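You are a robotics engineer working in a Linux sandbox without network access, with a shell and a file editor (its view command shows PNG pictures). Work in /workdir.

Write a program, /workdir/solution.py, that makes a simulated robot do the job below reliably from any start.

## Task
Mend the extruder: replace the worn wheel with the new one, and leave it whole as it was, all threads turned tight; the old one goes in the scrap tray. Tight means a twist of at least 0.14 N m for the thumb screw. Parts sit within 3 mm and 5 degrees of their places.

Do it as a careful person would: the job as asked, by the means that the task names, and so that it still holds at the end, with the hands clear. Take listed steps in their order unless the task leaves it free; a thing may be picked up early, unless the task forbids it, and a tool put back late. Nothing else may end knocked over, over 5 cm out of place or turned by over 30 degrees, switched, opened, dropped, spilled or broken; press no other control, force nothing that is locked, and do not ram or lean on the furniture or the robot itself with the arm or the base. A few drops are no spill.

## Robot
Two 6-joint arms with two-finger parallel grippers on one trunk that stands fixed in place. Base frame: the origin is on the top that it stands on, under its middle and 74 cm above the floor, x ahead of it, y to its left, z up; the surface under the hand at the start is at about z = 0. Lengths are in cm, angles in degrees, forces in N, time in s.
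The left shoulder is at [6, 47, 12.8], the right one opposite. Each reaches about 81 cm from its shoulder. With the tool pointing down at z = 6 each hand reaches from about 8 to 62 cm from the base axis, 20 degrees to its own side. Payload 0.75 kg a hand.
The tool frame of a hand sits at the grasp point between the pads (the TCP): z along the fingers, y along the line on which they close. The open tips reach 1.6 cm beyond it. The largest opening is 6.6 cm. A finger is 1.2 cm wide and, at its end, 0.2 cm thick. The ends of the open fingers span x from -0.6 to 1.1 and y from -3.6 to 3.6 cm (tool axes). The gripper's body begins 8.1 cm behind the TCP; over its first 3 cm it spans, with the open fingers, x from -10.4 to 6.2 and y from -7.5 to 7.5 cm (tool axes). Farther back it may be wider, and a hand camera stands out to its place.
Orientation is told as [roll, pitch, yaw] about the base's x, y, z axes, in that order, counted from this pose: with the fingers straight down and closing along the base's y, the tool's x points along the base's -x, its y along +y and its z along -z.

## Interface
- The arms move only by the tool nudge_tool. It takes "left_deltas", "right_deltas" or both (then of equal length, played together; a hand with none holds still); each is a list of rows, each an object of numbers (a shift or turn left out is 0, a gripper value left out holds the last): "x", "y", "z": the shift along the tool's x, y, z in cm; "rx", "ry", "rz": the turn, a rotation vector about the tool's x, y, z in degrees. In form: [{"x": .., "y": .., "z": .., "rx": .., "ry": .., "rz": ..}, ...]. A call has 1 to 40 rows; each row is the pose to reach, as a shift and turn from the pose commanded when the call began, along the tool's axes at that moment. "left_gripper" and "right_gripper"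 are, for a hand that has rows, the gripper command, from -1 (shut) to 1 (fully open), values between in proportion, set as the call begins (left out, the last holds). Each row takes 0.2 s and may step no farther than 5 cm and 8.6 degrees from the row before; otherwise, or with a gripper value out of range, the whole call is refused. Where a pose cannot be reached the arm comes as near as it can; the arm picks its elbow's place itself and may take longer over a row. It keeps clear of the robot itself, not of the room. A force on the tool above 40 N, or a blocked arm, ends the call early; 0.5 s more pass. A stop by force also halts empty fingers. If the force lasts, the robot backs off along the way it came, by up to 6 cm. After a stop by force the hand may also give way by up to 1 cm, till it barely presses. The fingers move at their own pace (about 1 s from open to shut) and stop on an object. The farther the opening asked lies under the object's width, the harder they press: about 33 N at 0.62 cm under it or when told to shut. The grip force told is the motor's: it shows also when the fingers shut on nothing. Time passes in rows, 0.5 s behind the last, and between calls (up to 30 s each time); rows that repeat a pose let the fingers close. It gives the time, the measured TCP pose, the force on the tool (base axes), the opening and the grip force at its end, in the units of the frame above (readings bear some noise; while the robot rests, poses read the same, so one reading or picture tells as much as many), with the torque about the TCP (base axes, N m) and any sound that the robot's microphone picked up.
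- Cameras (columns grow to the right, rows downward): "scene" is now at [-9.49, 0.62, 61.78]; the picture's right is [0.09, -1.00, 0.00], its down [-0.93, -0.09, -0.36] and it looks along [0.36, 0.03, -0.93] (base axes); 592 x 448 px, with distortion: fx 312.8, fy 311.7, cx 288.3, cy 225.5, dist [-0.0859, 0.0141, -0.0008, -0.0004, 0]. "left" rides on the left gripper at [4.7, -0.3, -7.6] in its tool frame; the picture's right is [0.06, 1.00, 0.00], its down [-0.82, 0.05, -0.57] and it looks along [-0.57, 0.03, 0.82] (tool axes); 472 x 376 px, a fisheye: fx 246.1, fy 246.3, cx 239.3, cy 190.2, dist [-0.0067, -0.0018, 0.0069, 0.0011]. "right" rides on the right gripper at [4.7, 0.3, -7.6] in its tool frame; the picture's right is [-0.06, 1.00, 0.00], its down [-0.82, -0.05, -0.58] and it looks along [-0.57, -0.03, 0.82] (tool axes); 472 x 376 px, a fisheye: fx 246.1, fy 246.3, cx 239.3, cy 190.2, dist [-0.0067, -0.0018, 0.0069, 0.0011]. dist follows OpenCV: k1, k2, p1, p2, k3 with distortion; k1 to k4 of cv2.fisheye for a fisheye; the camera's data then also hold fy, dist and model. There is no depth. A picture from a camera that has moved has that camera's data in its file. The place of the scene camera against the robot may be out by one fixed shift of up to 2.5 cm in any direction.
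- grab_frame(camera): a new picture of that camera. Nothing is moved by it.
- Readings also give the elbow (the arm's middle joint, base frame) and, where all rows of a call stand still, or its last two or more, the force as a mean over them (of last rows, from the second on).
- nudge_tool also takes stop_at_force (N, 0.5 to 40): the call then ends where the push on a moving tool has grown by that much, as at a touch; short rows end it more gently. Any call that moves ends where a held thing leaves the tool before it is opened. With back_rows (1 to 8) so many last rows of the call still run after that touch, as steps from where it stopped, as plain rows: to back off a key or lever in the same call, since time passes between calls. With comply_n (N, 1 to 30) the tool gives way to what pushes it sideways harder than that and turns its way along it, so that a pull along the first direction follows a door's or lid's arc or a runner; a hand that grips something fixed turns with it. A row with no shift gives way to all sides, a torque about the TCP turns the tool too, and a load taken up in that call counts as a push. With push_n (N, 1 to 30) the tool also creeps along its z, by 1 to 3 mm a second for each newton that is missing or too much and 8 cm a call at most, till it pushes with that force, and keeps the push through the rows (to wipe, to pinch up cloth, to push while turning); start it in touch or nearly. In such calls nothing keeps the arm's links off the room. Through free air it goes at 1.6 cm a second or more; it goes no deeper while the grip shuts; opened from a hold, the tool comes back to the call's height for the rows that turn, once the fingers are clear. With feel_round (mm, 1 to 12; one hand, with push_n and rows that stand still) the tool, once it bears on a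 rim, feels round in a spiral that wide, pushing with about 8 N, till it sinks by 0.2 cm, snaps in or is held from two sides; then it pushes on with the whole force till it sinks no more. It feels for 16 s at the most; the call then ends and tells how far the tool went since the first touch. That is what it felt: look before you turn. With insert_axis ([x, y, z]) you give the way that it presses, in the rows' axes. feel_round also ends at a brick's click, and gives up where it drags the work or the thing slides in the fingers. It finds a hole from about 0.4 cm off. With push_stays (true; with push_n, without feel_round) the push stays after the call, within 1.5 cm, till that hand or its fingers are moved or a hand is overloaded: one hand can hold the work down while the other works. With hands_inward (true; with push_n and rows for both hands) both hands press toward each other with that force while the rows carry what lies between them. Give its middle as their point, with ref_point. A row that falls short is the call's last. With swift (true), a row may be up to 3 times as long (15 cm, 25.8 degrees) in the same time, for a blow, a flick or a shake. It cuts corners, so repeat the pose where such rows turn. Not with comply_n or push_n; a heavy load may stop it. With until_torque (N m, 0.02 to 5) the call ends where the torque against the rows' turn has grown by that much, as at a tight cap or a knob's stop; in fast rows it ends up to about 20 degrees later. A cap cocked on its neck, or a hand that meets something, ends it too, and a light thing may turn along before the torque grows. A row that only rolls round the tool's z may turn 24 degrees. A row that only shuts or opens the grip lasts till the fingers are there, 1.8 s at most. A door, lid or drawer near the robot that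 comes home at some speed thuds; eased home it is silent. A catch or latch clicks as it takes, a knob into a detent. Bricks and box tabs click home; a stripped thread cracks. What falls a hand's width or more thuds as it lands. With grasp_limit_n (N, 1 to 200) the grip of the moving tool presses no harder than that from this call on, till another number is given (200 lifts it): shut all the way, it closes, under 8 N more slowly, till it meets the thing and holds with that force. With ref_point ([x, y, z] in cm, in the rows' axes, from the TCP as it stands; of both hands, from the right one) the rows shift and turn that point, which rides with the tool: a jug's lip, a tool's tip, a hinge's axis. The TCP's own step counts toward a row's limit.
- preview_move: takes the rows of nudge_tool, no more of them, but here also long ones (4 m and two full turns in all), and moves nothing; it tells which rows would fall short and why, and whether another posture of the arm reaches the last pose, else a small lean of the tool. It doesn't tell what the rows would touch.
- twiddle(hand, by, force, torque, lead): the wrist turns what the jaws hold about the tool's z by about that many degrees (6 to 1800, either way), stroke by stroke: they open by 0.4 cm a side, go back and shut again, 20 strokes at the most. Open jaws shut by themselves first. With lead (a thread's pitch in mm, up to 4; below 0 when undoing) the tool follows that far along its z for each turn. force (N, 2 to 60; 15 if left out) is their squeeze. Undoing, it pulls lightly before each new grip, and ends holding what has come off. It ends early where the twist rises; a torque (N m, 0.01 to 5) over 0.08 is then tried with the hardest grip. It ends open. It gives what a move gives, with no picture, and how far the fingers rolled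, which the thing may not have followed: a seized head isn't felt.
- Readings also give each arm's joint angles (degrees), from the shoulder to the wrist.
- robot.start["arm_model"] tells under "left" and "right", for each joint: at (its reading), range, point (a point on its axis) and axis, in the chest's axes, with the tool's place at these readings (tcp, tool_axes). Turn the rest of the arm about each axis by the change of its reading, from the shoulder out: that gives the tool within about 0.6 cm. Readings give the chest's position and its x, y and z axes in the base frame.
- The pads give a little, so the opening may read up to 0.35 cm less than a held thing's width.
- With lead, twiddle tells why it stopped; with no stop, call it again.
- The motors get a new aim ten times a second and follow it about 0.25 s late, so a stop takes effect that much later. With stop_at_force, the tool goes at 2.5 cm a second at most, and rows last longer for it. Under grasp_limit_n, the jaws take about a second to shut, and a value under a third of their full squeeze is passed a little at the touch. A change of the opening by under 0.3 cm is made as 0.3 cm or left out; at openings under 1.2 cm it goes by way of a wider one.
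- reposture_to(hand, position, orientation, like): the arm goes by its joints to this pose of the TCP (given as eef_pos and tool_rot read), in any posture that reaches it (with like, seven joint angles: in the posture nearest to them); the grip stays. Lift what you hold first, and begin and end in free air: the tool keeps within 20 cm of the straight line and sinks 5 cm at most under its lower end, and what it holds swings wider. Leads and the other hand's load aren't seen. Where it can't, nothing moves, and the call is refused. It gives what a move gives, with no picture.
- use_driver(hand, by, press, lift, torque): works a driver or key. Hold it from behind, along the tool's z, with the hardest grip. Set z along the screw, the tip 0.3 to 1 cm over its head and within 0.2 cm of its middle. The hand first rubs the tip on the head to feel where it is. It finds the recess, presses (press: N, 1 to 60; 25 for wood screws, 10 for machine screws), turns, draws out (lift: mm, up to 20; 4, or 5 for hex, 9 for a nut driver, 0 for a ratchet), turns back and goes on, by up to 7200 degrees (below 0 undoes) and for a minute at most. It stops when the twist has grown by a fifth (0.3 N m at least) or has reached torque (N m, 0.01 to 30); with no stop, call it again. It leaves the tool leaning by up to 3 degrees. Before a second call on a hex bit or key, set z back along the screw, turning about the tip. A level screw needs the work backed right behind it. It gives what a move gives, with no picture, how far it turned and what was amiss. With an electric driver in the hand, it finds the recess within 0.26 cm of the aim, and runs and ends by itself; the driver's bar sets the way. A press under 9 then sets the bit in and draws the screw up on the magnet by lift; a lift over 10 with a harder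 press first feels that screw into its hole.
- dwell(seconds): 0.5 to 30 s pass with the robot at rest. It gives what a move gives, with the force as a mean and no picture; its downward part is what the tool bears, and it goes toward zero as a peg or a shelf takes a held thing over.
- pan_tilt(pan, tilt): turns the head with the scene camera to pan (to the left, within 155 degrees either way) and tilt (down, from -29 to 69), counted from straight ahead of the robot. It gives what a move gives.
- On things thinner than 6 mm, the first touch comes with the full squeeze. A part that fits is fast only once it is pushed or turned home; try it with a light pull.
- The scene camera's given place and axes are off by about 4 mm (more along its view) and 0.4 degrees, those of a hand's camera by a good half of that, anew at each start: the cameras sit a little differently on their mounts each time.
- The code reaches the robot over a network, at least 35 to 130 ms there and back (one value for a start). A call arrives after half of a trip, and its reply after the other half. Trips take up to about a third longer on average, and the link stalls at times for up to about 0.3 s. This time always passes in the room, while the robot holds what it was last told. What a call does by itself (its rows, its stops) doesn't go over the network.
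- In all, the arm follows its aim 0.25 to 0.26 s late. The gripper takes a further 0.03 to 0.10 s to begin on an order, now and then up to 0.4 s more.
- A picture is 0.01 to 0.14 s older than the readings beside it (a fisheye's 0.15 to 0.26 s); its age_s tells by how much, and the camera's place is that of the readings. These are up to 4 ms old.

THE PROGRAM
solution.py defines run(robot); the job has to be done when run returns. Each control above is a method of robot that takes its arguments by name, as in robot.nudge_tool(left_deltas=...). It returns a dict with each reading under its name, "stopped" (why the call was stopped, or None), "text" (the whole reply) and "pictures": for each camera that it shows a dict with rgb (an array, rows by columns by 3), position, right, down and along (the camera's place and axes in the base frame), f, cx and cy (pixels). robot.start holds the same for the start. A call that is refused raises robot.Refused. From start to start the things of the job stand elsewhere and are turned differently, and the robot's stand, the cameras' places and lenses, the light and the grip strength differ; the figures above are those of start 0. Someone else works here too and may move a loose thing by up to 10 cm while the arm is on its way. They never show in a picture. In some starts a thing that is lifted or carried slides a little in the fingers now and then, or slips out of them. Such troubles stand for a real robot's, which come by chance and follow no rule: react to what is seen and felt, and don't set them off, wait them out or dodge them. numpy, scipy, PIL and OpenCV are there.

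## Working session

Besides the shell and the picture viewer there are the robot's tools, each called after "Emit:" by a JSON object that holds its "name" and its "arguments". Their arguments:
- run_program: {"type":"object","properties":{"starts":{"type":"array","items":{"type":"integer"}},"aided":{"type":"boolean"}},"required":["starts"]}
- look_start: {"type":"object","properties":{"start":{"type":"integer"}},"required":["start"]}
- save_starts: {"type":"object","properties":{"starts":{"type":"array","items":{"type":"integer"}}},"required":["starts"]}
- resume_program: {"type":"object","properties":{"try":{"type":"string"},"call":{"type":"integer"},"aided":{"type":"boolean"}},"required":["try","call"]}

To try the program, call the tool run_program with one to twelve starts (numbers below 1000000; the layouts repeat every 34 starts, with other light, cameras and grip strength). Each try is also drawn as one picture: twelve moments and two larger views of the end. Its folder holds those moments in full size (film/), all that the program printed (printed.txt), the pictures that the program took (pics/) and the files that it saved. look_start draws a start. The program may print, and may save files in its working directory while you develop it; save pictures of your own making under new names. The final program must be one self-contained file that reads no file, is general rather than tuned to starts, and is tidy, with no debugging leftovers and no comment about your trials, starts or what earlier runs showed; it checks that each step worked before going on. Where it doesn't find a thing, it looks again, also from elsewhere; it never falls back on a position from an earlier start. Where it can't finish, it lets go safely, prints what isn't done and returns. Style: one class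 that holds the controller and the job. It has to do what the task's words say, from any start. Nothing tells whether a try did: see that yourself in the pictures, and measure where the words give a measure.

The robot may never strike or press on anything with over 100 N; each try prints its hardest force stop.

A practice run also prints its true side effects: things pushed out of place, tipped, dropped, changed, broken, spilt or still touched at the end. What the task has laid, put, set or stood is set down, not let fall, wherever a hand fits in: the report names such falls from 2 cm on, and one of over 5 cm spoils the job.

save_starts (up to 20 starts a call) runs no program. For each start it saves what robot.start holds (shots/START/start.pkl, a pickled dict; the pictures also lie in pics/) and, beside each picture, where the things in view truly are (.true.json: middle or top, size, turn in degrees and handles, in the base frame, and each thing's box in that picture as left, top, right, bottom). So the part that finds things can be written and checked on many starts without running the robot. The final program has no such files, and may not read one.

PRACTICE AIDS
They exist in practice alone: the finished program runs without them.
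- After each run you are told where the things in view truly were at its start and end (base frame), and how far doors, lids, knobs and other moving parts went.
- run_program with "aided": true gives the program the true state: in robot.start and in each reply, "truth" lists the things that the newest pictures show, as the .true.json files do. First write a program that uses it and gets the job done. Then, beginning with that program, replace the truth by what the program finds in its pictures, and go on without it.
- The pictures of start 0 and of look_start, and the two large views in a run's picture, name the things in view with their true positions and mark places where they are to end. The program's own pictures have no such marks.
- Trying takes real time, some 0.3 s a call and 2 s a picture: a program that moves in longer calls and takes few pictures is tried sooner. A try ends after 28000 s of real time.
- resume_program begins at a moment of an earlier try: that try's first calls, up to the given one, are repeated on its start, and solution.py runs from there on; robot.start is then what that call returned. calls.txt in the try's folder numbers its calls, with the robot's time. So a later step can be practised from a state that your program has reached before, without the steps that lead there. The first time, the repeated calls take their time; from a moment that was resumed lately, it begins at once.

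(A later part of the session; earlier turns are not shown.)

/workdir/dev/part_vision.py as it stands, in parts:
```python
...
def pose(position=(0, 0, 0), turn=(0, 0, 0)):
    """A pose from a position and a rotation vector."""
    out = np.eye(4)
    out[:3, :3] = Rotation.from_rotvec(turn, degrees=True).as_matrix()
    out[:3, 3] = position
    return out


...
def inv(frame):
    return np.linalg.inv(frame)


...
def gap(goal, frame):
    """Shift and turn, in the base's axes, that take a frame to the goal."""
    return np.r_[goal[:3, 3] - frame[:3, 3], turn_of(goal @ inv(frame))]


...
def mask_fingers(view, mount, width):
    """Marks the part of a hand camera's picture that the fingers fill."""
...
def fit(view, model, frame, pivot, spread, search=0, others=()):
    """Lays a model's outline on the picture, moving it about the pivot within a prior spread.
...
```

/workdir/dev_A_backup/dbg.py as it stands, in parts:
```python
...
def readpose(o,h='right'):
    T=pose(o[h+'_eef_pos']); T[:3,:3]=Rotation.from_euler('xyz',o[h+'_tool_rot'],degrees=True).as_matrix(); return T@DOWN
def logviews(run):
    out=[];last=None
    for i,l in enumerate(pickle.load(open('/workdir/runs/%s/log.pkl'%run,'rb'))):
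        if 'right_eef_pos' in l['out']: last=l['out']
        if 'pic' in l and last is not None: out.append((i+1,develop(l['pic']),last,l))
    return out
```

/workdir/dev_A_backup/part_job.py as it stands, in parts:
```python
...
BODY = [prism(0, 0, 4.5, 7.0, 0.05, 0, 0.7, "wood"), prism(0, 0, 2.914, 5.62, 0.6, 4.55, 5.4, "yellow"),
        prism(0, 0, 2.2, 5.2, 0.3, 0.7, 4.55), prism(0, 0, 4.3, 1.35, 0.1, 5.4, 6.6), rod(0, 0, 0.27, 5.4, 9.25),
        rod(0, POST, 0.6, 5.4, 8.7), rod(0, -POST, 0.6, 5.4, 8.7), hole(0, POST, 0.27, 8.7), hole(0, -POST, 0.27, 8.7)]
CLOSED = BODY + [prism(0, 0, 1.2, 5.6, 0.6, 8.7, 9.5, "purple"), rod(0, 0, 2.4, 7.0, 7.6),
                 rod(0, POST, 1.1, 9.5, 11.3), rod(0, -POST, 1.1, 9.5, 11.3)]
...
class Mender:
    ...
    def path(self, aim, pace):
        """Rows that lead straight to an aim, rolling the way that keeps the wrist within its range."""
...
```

```bash
cd /workdir && sed -n 1,140p runs/028_start12/printed.txt | cut -c1-190
```

```text
   0     0 ===== find the extruder
   9    10 mount [ 4.98  0.66 -7.68] [(array([ 4.96,  0.66, -7.63]), np.float64(1.0)), (array([ 4.97,  0.65, -7.64]), np.float64(1.0)), (array([ 5.02,  0.68, -7.78]), np.float64(0.94))]
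  14    18 extruder [10.26 -5.57  0.  ] 0.6502097530045371 err [ 1.31 -0.17  0.18  1.28  1.   -1.31] shift [-1.95 -1.08 -1.32] spot 0.36 fit 0.96 353
  14    18 ===== look over the top
  19    27 sight tray 0.79 [ 0.17 20.17  0.  ] TRUE [ 0.   20.    0.05] -90.0 0
  19    27 sight screw block 0.61 [  5.73 -18.1    0.  ] TRUE [  6. -18.   0.] -90.0 0
  19    27 sight new wheel 0.78 [5.84 8.7  0.  ] TRUE [5.7 8.5 0. ] -179.0 0
  20    33 ===== undo the first screw
  22    34 orient [ 0.02 -4.   14.67] err [ 1.51  0.22 -0.34  1.21  1.21 -1.13] fit 0.99 329
  26    37 orient [ 0.01 -4.62 12.13] err [ 1.58  0.31 -0.48  1.17  1.56 -1.05] fit 0.98 298
  36    52 stroke True 320 [ 0.09 -4.7  11.45] F [0.1, -1.3, 1.3] T -0.02 w 1.85 32.8
  43    66 stroke True 320 [ 0.01 -4.56 11.46] F [1.1, 0.7, 7.0] T 0.01 w 1.84 33.2
  47    77 stroke True 319 [-0.03 -4.68 11.41] F [0.7, -1.9, 6.6] T -0.04 w 1.85 33.2
  51    87 stroke True 320 [-0.04 -4.69 11.4 ] F [0.1, -2.5, 5.0] T -0.03 w 1.84 33.0
  58   101 stroke True 319 [-0.04 -4.63 11.66] F [0.9, 1.8, 3.1] T 0.01 w 1.85 33.2
  62   111 stroke True 319 [-0.03 -4.68 11.61] F [0.3, 0.6, 3.3] T -0.02 w 1.85 33.1
  63   112 ===== undo the second screw
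  67   120 orient [ 0.1   4.58 15.27] err [ 1.26  0.2  -0.31  1.25  1.28 -1.27] fit 0.98 219
  70   122 orient [-0.06  4.8  12.  ] err [ 1.33  0.53 -0.88  1.21  1.73 -1.28] fit 0.99 192
  79   136 stroke True 319 [-0.06  4.55 11.34] F [-0.3, -1.2, 5.0] T -0.04 w 1.85 32.8
  83   147 stroke True 319 [-0.08  4.53 11.34] F [1.0, -0.5, 6.0] T -0.04 w 1.84 33.1
  88   158 stroke True 320 [ 0.03  4.66 11.54] F [-0.8, -5.7, 1.8] T -0.01 w 1.85 32.9
  94   170 stroke True 319 [-0.06  4.52 11.39] F [0.3, -0.3, 5.0] T -0.01 w 1.84 33.4
  99   181 stroke True 319 [-0.05  4.63 11.63] F [-0.3, -3.0, -0.1] T 0.02 w 1.85 32.8
 103   192 stroke True 320 [-0.04  4.69 11.74] F [1.4, 0.2, -0.7] T 0.02 w 1.84 32.9
 104   193 ===== take off the bridge
 108   200 orient [-0.05  0.09 14.19] err [ 1.35  0.03 -0.09  1.31  1.03 -1.3 ] fit 0.97 309
 110   201 orient [ 0.06  0.37 12.94] err [ 1.36 -0.18  0.05  1.25  0.88 -1.47] fit 0.98 309
 117   208 close bridge 2.27 33.2 moved [ 0.06 -0.01  0.09] F [ 0.66  4.48 -0.26]
 118   209   step [0.03 0.19 9.41] miss [-0.02 -0.19  0.09] F [ 0.  -0.3 -3.8]
 119   210   step [-0.07  0.2  10.33] miss [ 0.07 -0.19 -0.12] F [-0.8  0.5 -3.8]
 120   210 choose [22.02 -5.67  1.85] yaw 91 axis [-0. -0. -1.] cost 5.9 clear 2.4
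 125   217   step [11.91 -0.55  0.75] miss [-0.17 -0.02  0.01] F [0.4 0.4 0.5]
 126   218   step [11.92 -0.44  0.52] miss [-0.18 -0.13 -0.07] F [0.1 0.5 1.2]
 127   219   step [11.77 -0.56  0.21] miss [-0.03 -0.    0.01] F [0.4 1.3 1.9]
 128   220   step [11.76 -0.52 -0.  ] miss [-0.02 -0.04 -0.09] F [2.  0.7 4.6]
 129   221   step [11.76 -0.52 -0.  ] miss [-0.02 -0.04 -0.3 ] F [ 0.6 -2.7 16.1]
 129   221 press -> False
 130   222 let go bridge [11.76 -0.52 -0.  ]
 131   224 ===== take off the gear
 134   227 orient [ 0.31  0.16 14.02] err [ 1.34 -0.03 -0.04  1.33  0.96 -1.18] fit 0.95 250
 136   228 orient [ 0.23  0.42 12.23] err [ 1.36  0.04 -0.2   1.25  1.16 -1.27] fit 0.96 236
 144   236 close gear 1.67 33.0 moved [-0.04 -0.04  0.02] F [-0.05  3.27 -0.4 ]
 145   237   step [0.02 0.05 7.71] miss [-0.02 -0.06  0.09] F [-1.  -2.5 -3.9]
 146   238   step [0.01 0.03 8.55] miss [-0.   -0.04 -0.04] F [-0.2 -1.6 -3.8]
 147   239   step [0.01 0.13 9.57] miss [-0.01 -0.11 -0.22] F [-0.3  0.4 -2.5]
 148   240   step [-0.02  0.08 10.49] miss [ 0.03 -0.06 -0.12] F [-0.8 -0.9 -3.9]
 149   240 choose [  2.03 -17.64   2.58] yaw 90 axis [-0.    0.01 -1.  ] cost 7.5 clear 3.9
 154   247   step [ -8.4  -12.27   0.59] miss [ 0.01 -0.06  0.01] F [-0.7  0.4  2. ]
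 155   248   step [ -8.33 -12.24   0.24] miss [-0.08 -0.1   0.05] F [0.2 0.8 2.1]
 156   249   step [ -8.33 -12.32   0.03] miss [-0.08 -0.01 -0.09] F [ 0.4  0.3 15.2]
 156   249 press -> False
 157   251 let go gear [ -8.33 -12.32   0.03]
 158   253 ===== put the worn wheel in the tray
 160   254 orient [-0.35  0.46 15.18] err [ 1.41 -0.11  0.13  1.24  0.89 -1.26] fit 0.94 247
 162   256 orient [ 0.05  0.67 12.76] err [ 1.41  0.06 -0.25  1.16  1.15 -1.08] fit 0.98 223
 170   264 close worn wheel 1.33 32.9 moved [-0.09  0.01  0.06] F [ 0.61  4.92 -0.4 ]
 171   265   step [-0.02  0.02  6.22] miss [ 0.01 -0.02 -0.02] F [ 1.1 -0.7 -2.9]
 172   266   step [-0.01 -0.    7.06] miss [ 0.01 -0.01 -0.03] F [ 0.1 -3.  -3.7]
 173   267   step [-0.01  0.02  7.98] miss [ 0.02 -0.03 -0.13] F [-0.6 -1.6 -4.5]
 174   268   step [-0.01  0.03  8.81] miss [ 0.01 -0.05 -0.02] F [-0.3 -2.3 -4. ]
 175   269   step [-0.1   0.22  9.93] miss [ 0.1  -0.19 -0.33] F [-0.1  0.6 -2.9]
 177   270 sight tray 0.22 [ 0.58 20.76  0.  ] TRUE [ 0.   20.    0.05] -90.0 0
 179   272 sight tray 0.21 [ 0.37 20.56  0.  ] TRUE [ 0.   20.    0.05] -90.0 0
 182   277 sight tray 0.77 [-0.03 19.97  0.  ] TRUE [ 0.   20.    0.05] -90.0 0
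 183   277 choose [10.03 13.52  2.54] yaw 89 axis [ 0.01  0.5  -0.86] cost 7.5 clear 3.0
 187   285 refine tray [-0.49 19.92 -0.  ] -0.2 0.94 123 in hand [ 6.33  0.41 13.49] was [ 6.28 -0.05 13.52] TRUE [ 0.   20.    0.05] -90.0 0
 191   290   step [-0.43 19.86  0.85] miss [-0.06  0.06  0.08] F [-1.1  1.5  1.7]
 192   291   step [-0.43 19.95  0.85] miss [-0.06 -0.02 -0.3 ] F [ 0.3 -0.3  4. ]
 193   292   step [-0.47 20.05  0.84] miss [-0.02 -0.11 -0.28] F [ 0.4 -0.4  6.4]
 194   293   step [-0.5  20.09  0.83] miss [-0.01 -0.15 -0.29] F [ 0.9  3.2 10.6]
 194   293 press -> False
 195   294 let go worn wheel [-0.5  20.09  0.83]
 196   296 ===== fit the new wheel
 197   296 choose [16.07  3.49  2.2 ] yaw 76 axis [ 0.  0. -1.] cost 0.5 clear 1.5
 202   303 sight new wheel 0.91 [5.64 8.9  0.  ] TRUE [5.7 8.5 0. ] -179.0 0
 204   305 refine new wheel [ 5.56  8.6  -0.  ] -15.0 0.94 34 in hand [0.85 0.11 7.35] was [0.54 0.11 7.35] TRUE [5.7 8.5 0. ] -179.0 0
 207   307 refine new wheel [5.56 8.62 0.  ] -15.0 0.92 33 in hand [0.18 0.19 4.14] was [0.2  0.18 4.14] TRUE [5.7 8.5 0. ] -179.0 0
 210   310   step [5.58 9.1  2.19] miss [ 0.06 -0.18 -0.02] F [-1.4 -6.   0.4]
 211   312   step [5.62 9.32 2.19] miss [ 0.02 -0.4  -0.3 ] F [ 1.5  7.1 -0.5]
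 212   312   step [5.61 8.89 1.71] miss [0.03 0.02 0.17] F [ 1.6  6.8 -0.2]
 213   314   step [5.69 8.86 1.59] miss [-0.05  0.05 -0.18] F [-0.8  0.3 11.8]
 213   314 press -> False
 215   315 refine new wheel [5.57 8.61 0.02] -15.0 0.69 25 in hand [0.36 0.13 2.15] was [0.35 0.15 2.15] TRUE [5.7 8.5 0. ] -179.0 0
 221   320 refine new wheel [5.55 8.55 0.02] -15.0 0.67 24 in hand [ 0.49 -0.09  2.44] was [ 0.43 -0.09  2.44] TRUE [5.7 8.5 0. ] -179.0 0
 224   323 close new wheel 1.33 33.1 moved [ 0.11  0.04 -0.04] F [-0.07  1.02  5.65]
 225   323 refine new wheel [5.61 8.58 0.02] -15.0 0.81 22 in hand [0.28 0.01 2.18] was [0.33 0.05 2.18] TRUE [5.8 8.5 0. ] -178.0 0
 226   323 choose [10.26 -5.28 11.38] yaw 91 axis [ 0. -0. -1.] cost 0.0 clear 0.4
 231   329 orient [ 0.07  0.12 14.17] err [ 1.35  0.01 -0.1   1.31  1.04 -1.12] fit 0.91 221 load [ 0.06 -0.23 12.  ] TRUE [ 0.  -0.1 12. ] -163.0 2
 234   331 orient [ 0.02  0.33 12.38] err [ 1.47  0.12 -0.28  1.14  1.15 -1.02] fit 0.96 226 load [ 0.03  0.04 10.2 ] TRUE [ 0.   0.1 10.1] -163.0 0
 234   331 refine new wheel [ 0.03  0.08 10.2 ] 0.1 0.18 5 in hand [0.25 0.   2.18] was [0.28 0.01 2.18] TRUE [ 0.   0.1 10.1] -163.0 0
 238   335   step [-0.04  0.14  9.82] miss [ 0.04 -0.12 -0.1 ] F [0.5 3.6 1.8]
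 239   336   step [0.   0.03 9.64] miss [-0.   -0.02 -0.12] F [0.6 2.1 1.6]
 240   337   step [0.   0.03 9.61] miss [-0.   -0.02 -0.27] F [ 0.  -0.9  0.9]
 241   338   step [-0.01  0.07  9.49] miss [ 0.01 -0.05 -0.18] F [-0.6  0.4  1.6]
 242   339   step [0.05 0.01 9.11] miss [-0.05 -0.    0.08] F [-0.7 -2.8  2.5]
 243   340   step [0.01 0.   9.05] miss [-0.01 -0.   -0.24] F [-1.1 -6.   7.4]
 243   340 press -> False
 247   343 orient [ 0.08  0.24 12.27] err [ 1.43  0.06 -0.18  1.14  1.07 -1.09] fit 0.94 222 load [ 0.08 -0.02 10.09] TRUE [ 0.1  0.  10.1] -164.0 0
 247   343 refine new wheel [ 0.08  0.01 10.09] -0.2 0.29 8 in hand [0.25 0.01 2.18] was [0.28 0.01 2.18] TRUE [ 0.1  0.  10.1] -164.0 0
 251   347   step [-0.    0.16  9.71] miss [ 0.   -0.16  0.04] F [-0.3 -1.3  2.7]
 252   348   step [-0.04  0.18  9.55] miss [ 0.04 -0.17 -0.15] F [ 1.1  5.5 -1. ]
 253   349   step [-0.12 -0.02  9.36] miss [ 0.12  0.04 -0.11] F [0.6 7.6 0.8]
 254   350   step [-0.11 -0.02  9.31] miss [ 0.1   0.04 -0.25] F [0.4 0.5 1.7]
 255   351   step [0.06 0.03 9.12] miss [-0.06 -0.02 -0.11] F [-1.4  0.   1.9]
 256   352   step [ 0.05 -0.09  8.72] miss [-0.05  0.07  0.11] F [-1.2 -1.4  0.6]
 256   352 press -> True
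 257   353   step [ 0.05 -0.05  8.58] miss [ 0.01 -0.04 -0.16] F [-1.2 -2.3  2.4]
 258   354   step [ 0.04 -0.03  8.1 ] miss [ 0.02 -0.05  0.17] F [-0.8  0.6  1.8]
 259   355   step [ 0.   -0.08  7.69] miss [ 0.04 -0.01  0.11] F [-1.  -1.9 -0.6]
 260   356   step [ 0.03 -0.05  7.54] miss [ 0.02 -0.04 -0.15] F [-0.7 -2.4  3.1]
 261   357   step [ 0.04 -0.04  7.33] miss [ 0.01 -0.04 -0.09] F [-1.4 -0.9  2. ]
 262   358   step [ 0.03 -0.09  7.  ] miss [0.02 0.   0.03] F [-1.3  1.7  2.4]
 263   359   step [ 0.03 -0.05  6.76] miss [ 0.02 -0.04 -0.06] F [-0.8  0.6  2.1]
 264   360   step [ 0.06 -0.08  6.39] miss [-0.01 -0.01  0.07] F [0.  1.1 2.5]
 265   361   step [ 0.03 -0.1   6.12] miss [ 0.02  0.01 -0.03] F [-1.1  2.   2.4]
 266   362   step [ 0.06 -0.06  5.9 ] miss [-0.01 -0.02 -0.08] F [-1.4  2.   1.5]
 267   363   step [ 0.02 -0.08  5.59] miss [ 0.02 -0.01  0.01] F [-2.2  0.7  2. ]
 268   364   step [ 0.03 -0.06  5.45] miss [ 0.01 -0.03 -0.16] F [-2.8 -1.2 15.7]
 268   364 press -> False
 269   366 let go new wheel [ 0.03 -0.06  5.45]
 270   367 ===== fit the gear
 271   367 choose [  2.07 -17.68   2.43] yaw 91 axis [ 0.  0. -1.] cost 0.0 clear 3.7
 273   369 sight gear 0.97 [ -8.2  -12.34   0.  ] TRUE [ -8.5 -12.2   0. ] -90.0 0
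 275   371 refine gear [ -8.29 -12.32   0.03] -0.0 0.56 49 in hand [0.47 0.42 7.56] was [0.48 0.33 7.56] TRUE [ -8.5 -12.2   0. ] -90.0 0
 277   372 refine gear [ -8.31 -12.3    0.03] -0.0 0.45 38 in hand [ 0.4  -0.13  4.69] was [ 0.43 -0.14  4.69] TRUE [ -8.5 -12.2   0. ] -90.0 0
 283   377 refine gear [ -8.3  -12.38   0.03] -0.0 0.34 25 in hand [ 0.68 -0.07  2.55] was [ 0.6  -0.06  2.55] TRUE [ -8.5 -12.2   0. ] -90.0 0
 289   384 close gear 1.67 33.2 moved [ 0.   -0.02 -0.02] F [-0.06 -0.21  2.72]
 290   384 refine gear [ -8.38 -12.4    0.03] -0.0 0.33 20 in hand [ 0.3  -0.01  2.39] was [ 0.28 -0.08  2.39] TRUE [ -8.6 -12.2   0. ] -90.0 0
 291   384 choose [10.26 -5.26 11.59] yaw 91 axis [-0. -0. -1.] cost 0.0 clear 0.6
 294   388 orient [-0.32  0.32 15.24] err [ 1.4  -0.19  0.25  1.26  0.78 -1.13] fit 0.96 191 load [-0.32  0.03 12.84] TRUE [-0.3  0.2 12.9] -90.0 1
 297   390 orient [ 0.14  0.42 12.49] err [ 1.41 -0.04 -0.28  1.23  1.17 -1.09] fit 0.97 215 load [ 0.15  0.1  10.1 ] TRUE [0.1 0.1 9.9] -90.0 0
 297   390 refine gear [ 0.12  0.11 10.1 ] -0.3 0.56 34 in hand [0.29 0.02 2.39] was [ 0.3  -0.01  2.39] TRUE [0.1 0.1 9.9] -90.0 0
 299   392   step [-0.    0.06 10.08] miss [ 0.01 -0.04 -0.29] F [0.6 1.3 1.3]
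 300   393   step [-0.02  0.04  9.77] miss [ 0.02 -0.03  0.01] F [0.4 1.  1.3]
 301   394   step [-0.04  0.09  9.49] miss [ 0.03 -0.08 -0.02] F [1.4 1.3 1.5]
 302   395   step [-0.04 -0.06  9.08] miss [0.04 0.06 0.11] F [ 0.1 -0.3  1.5]
 303   396   step [-0.01 -0.    8.83] miss [ 0.01  0.   -0.05] F [-0.3 -1.5  2.6]
 303   396 press -> True
 304   397   step [ 0.01 -0.03  8.57] miss [-0.02  0.02 -0.04] F [-0.9 -2.9  3.2]
```

```bash
cd /workdir && grep "choose" runs/028_*/printed.txt runs/027_start[245]/printed.txt runs/026*/printed.txt runs/025*/printed.txt | awk '{print $NF, $0}' | sort -n | grep -v "axis \[-\? *-\?0\. *-\?0\. *-1\.\] cost 0.0" | cut -c1-170 | head -30; cat > /tmp/t_body.py <<'E'
import sys,glob; sys.path.insert(0,'/workdir/dev')
from dbg import *
from part_job import *
ON=CLOSED[len(BODY):]
for run in ['028_start10','028_start12','028_start15','028_start7']:
    for n,v,last,l in logviews(run):
        if l['extruder'] is None or l['args']['camera']!='right' or n>115 or n<20: continue
        mask_fingers(v,l['mount'],last['right_gripper_width'])
        fr=inv(readpose(last)@l['mount'])@l['extruder']
        a=fr
        for s in(40,12,0): a=fit(v,CLOSED,a,inv(l['mount']),(2,2,2,4,4,4),s); A=a; a=a.frame
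        st=a@pose((.3,.2,.2),(1,-1,1))
        b=fit(v,BODY,st,inv(l['mount']),(1,1,1,3,3,3),10,[(ON,st)])
        T=lambda f:inv(f)@inv(l['mount'])
        print(run,n,T(a)[:3,3],'%.2f %d | %.2f %d'%(A.share,A.count,b.share,b.count),gap(T(b.frame),T(a)))
E
python3 /tmp/t_body.py
```

```text
0.2 runs/027_start5/printed.txt: 235   318 choose [12.55 -6.18 11.38] yaw 90 axis [ 0.    0.26 -0.97] cost 0.0 clear 0.2
0.3 runs/028_start11/printed.txt: 213   295 choose [11.69 -6.15 11.52] yaw 90 axis [ 0.    0.26 -0.97] cost 0.0 clear 0.3
0.3 runs/028_start7/printed.txt: 199   314 choose [ 17.32 -18.71   2.2 ] yaw 105 axis [ 0.  0. -1.] cost 0.5 clear 0.3
0.4 runs/028_start16/printed.txt: 186   284 choose [27.51 -1.08  2.2 ] yaw -165 axis [ 0.  0. -1.] cost 3.5 clear 0.4
0.5 runs/028_start15/printed.txt: 219   308 choose [10.95 -5.24 11.48] yaw 90 axis [ 0.    0.01 -1.  ] cost 0.0 clear 0.5
0.5 runs/028_start7/printed.txt: 204   321 choose [17.91  0.12  2.2 ] yaw -165 axis [ 0.  0. -1.] cost 3.5 clear 0.5
0.5 runs/028_start7/printed.txt: 243   359 choose [12.67 -5.38 11.5 ] yaw 89 axis [-0.01 -0.   -1.  ] cost 0.0 clear 0.5
0.6 runs/026_start0/printed.txt: 235   298 choose [12.09 -5.88 11.6 ] yaw 87 axis [ 0. -0. -1.] cost 0.1 clear 0.6
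0.6 runs/026_start0/printed.txt: 278   336 choose [12.05 -5.8  11.61] yaw 87 axis [ 0.  0. -1.] cost 0.1 clear 0.6
0.6 runs/028_start14/printed.txt: 197   297 choose [20.39  2.39  2.2 ] yaw -135 axis [ 0.  0. -1.] cost 4.5 clear 0.6
0.6 runs/028_start9/printed.txt: 253   339 choose [12.02 -5.87 11.66] yaw 90 axis [ 0.01  0.01 -1.  ] cost 0.0 clear 0.6
0.7 runs/026_start0/printed.txt: 313   366 choose [12.05 -5.9  10.88] yaw 87 axis [ 0. -0. -1.] cost 0.1 clear 0.7
0.7 runs/027_start4/printed.txt: 287   358 choose [11.39 -5.93 10.99] yaw 90 axis [-0.01  0.   -1.  ] cost 0.0 clear 0.7
0.7 runs/028_start10/printed.txt: 301   400 choose [11.42 -5.49 10.97] yaw 90 axis [-0.01  0.   -1.  ] cost 0.0 clear 0.7
0.7 runs/028_start13/printed.txt: 262   357 choose [12.68 -5.52 11.66] yaw 90 axis [-0.    0.01 -1.  ] cost 0.0 clear 0.7
0.7 runs/028_start15/printed.txt: 309   388 choose [10.94 -5.47 10.84] yaw 90 axis [ 0.01 -0.   -1.  ] cost 0.0 clear 0.7
0.7 runs/028_start2/printed.txt: 298   376 choose [12.57 -6.34 10.9 ] yaw 90 axis [-0.   -0.01 -1.  ] cost 0.0 clear 0.7
0.7 runs/028_start7/printed.txt: 321   438 choose [12.67 -5.5  10.95] yaw 90 axis [-0.   -0.01 -1.  ] cost 0.0 clear 0.7
0.8 runs/028_start7/printed.txt: 222   341 choose [18.32 -0.61  3.02] yaw -165 axis [ 0.  0. -1.] cost 3.5 clear 0.8
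1.0 runs/028_start8/printed.txt: 178   268 choose [18.3  3.8  2.2] yaw -180 axis [ 0.  0. -1.] cost 3.0 clear 1.0
1.2 runs/028_start7/printed.txt: 193   306 choose [18.99 -0.6   2.24] yaw 180 axis [-0.26  0.   -0.97] cost 10.5 clear 1.2
1.2 runs/028_start9/printed.txt: 141   226 choose [23.99 -9.61  2.33] yaw 90 axis [-0.  0. -1.] cost 6.3 clear 1.2
1.4 runs/028_start6/printed.txt: 183   297 choose [19.3 -8.4  2.2] yaw 0 axis [ 0.  0. -1.] cost 3.0 clear 1.4
1.5 runs/027_start2/printed.txt: 140   223 choose [  8.01 -23.76   2.3 ] yaw 90 axis [-0. -0. -1.] cost 9.0 clear 1.5
1.5 runs/027_start4/printed.txt: 105   191 choose [ 10.01 -23.7    1.76] yaw 90 axis [-0. -0. -1.] cost 9.0 clear 1.5
1.5 runs/028_start11/printed.txt: 190   274 choose [ 19.   -11.2    2.24] yaw 150 axis [-0.22  0.13 -0.97] cost 9.5 clear 1.5
1.5 runs/028_start12/printed.txt: 197   296 choose [16.07  3.49  2.2 ] yaw 76 axis [ 0.  0. -1.] cost 0.5 clear 1.5
1.5 runs/028_start16/printed.txt: 115   204 choose [22.01 -1.67  1.71] yaw 90 axis [-0. -0. -1.] cost 5.5 clear 1.5
1.5 runs/028_start2/printed.txt: 142   224 choose [  8.02 -23.73   2.44] yaw 90 axis [ 0.  0. -1.] cost 9.0 clear 1.5
1.6 runs/026_start0/printed.txt: 104   187 choose [23.95 -9.77  1.63] yaw 87 axis [ 0. -0. -1.] cost 40.4 clear 1.6
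028_start10 22 [ 0.05 -4.14 14.33] 0.98 342 | 1.00 240 [ 0.01 -0.02  0.    0.06  0.04 -0.  ]
028_start10 26 [ 0.03 -4.54 11.87] 0.98 316 | 0.97 210 [-0.   -0.02  0.01  0.11 -0.01 -0.01]
028_start10 64 [ 0.4   4.21 15.08] 0.98 219 | 0.97 147 [ 0.   -0.    0.03 -0.04  0.01  0.01]
028_start10 68 [-0.11  4.64 11.65] 0.99 181 | 0.99 118 [ 0.   -0.    0.02 -0.05  0.04  0.02]
028_start10 109 [ 0.   -0.01 14.11] 0.96 292 | 0.95 194 [ 0.    0.01  0.01 -0.05  0.   -0.03]
028_start10 111 [ 0.22  0.32 12.57] 0.97 267 | 0.98 174 [ 0.01 -0.    0.01  0.01  0.04 -0.02]
028_start12 22 [ 0.02 -4.   14.68] 0.99 344 | 0.99 236 [ 0.02 -0.01 -0.02  0.07  0.08  0.03]
028_start12 26 [ 0.01 -4.62 12.14] 0.98 311 | 1.00 197 [-0.   -0.01 -0.02  0.05 -0.01 -0.01]
028_start12 67 [ 0.1   4.57 15.27] 0.98 218 | 0.98 147 [ 0.01  0.02  0.01 -0.08  0.04  0.03]
028_start12 70 [-0.06  4.8  12.  ] 0.99 192 | 1.00 128 [-0.    0.01 -0.   -0.07 -0.01  0.03]
028_start12 108 [-0.05  0.09 14.19] 0.97 309 | 0.97 211 [ 0.01  0.07 -0.01 -0.26  0.02 -0.  ]
028_start12 110 [ 0.06  0.37 12.94] 0.98 309 | 0.97 205 [-0.01  0.    0.   -0.02 -0.04  0.05]
028_start15 22 [ 0.12 -4.13 14.67] 0.98 344 | 0.97 236 [ 0.   -0.02  0.    0.08  0.    0.04]
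028_start15 25 [ 0.06 -4.61 11.78] 0.98 309 | 0.98 199 [ 0.   -0.02  0.01  0.13  0.01  0.01]
028_start15 67 [ 0.34  4.43 15.18] 0.98 209 | 0.97 142 [ 0.01  0.02  0.02 -0.1   0.04 -0.01]
028_start15 70 [-0.    4.55 11.83] 0.98 181 | 0.99 118 [ 0.01  0.02  0.01 -0.17  0.08 -0.02]
028_start15 115 [-0.07  0.05 14.37] 0.96 298 | 0.95 199 [ 0.01  0.01  0.01 -0.04  0.02 -0.  ]
028_start7 22 [-0.04 -4.22 14.56] 0.98 344 | 0.98 236 [-0.   -0.03  0.    0.1   0.   -0.01]
028_start7 25 [-0.07 -4.48 12.09] 0.98 319 | 0.97 209 [ 0.01 -0.02  0.01  0.11  0.02  0.02]
028_start7 74 [ 0.07  4.37 15.3 ] 0.98 219 | 0.97 149 [-0.    0.    0.02 -0.05 -0.    0.  ]
028_start7 77 [ 0.01  4.59 11.8 ] 0.96 183 | 0.94 119 [-0.    0.01  0.02 -0.18 -0.02 -0.01]
028_start7 111 [-0.06  0.   14.32] 0.97 300 | 0.97 204 [-0.01  0.02  0.   -0.08 -0.04 -0.03]
028_start7 113 [-0.21  0.49 12.83] 0.97 268 | 0.96 175 [ 0.    0.01  0.01 -0.04  0.01 -0.01]
```

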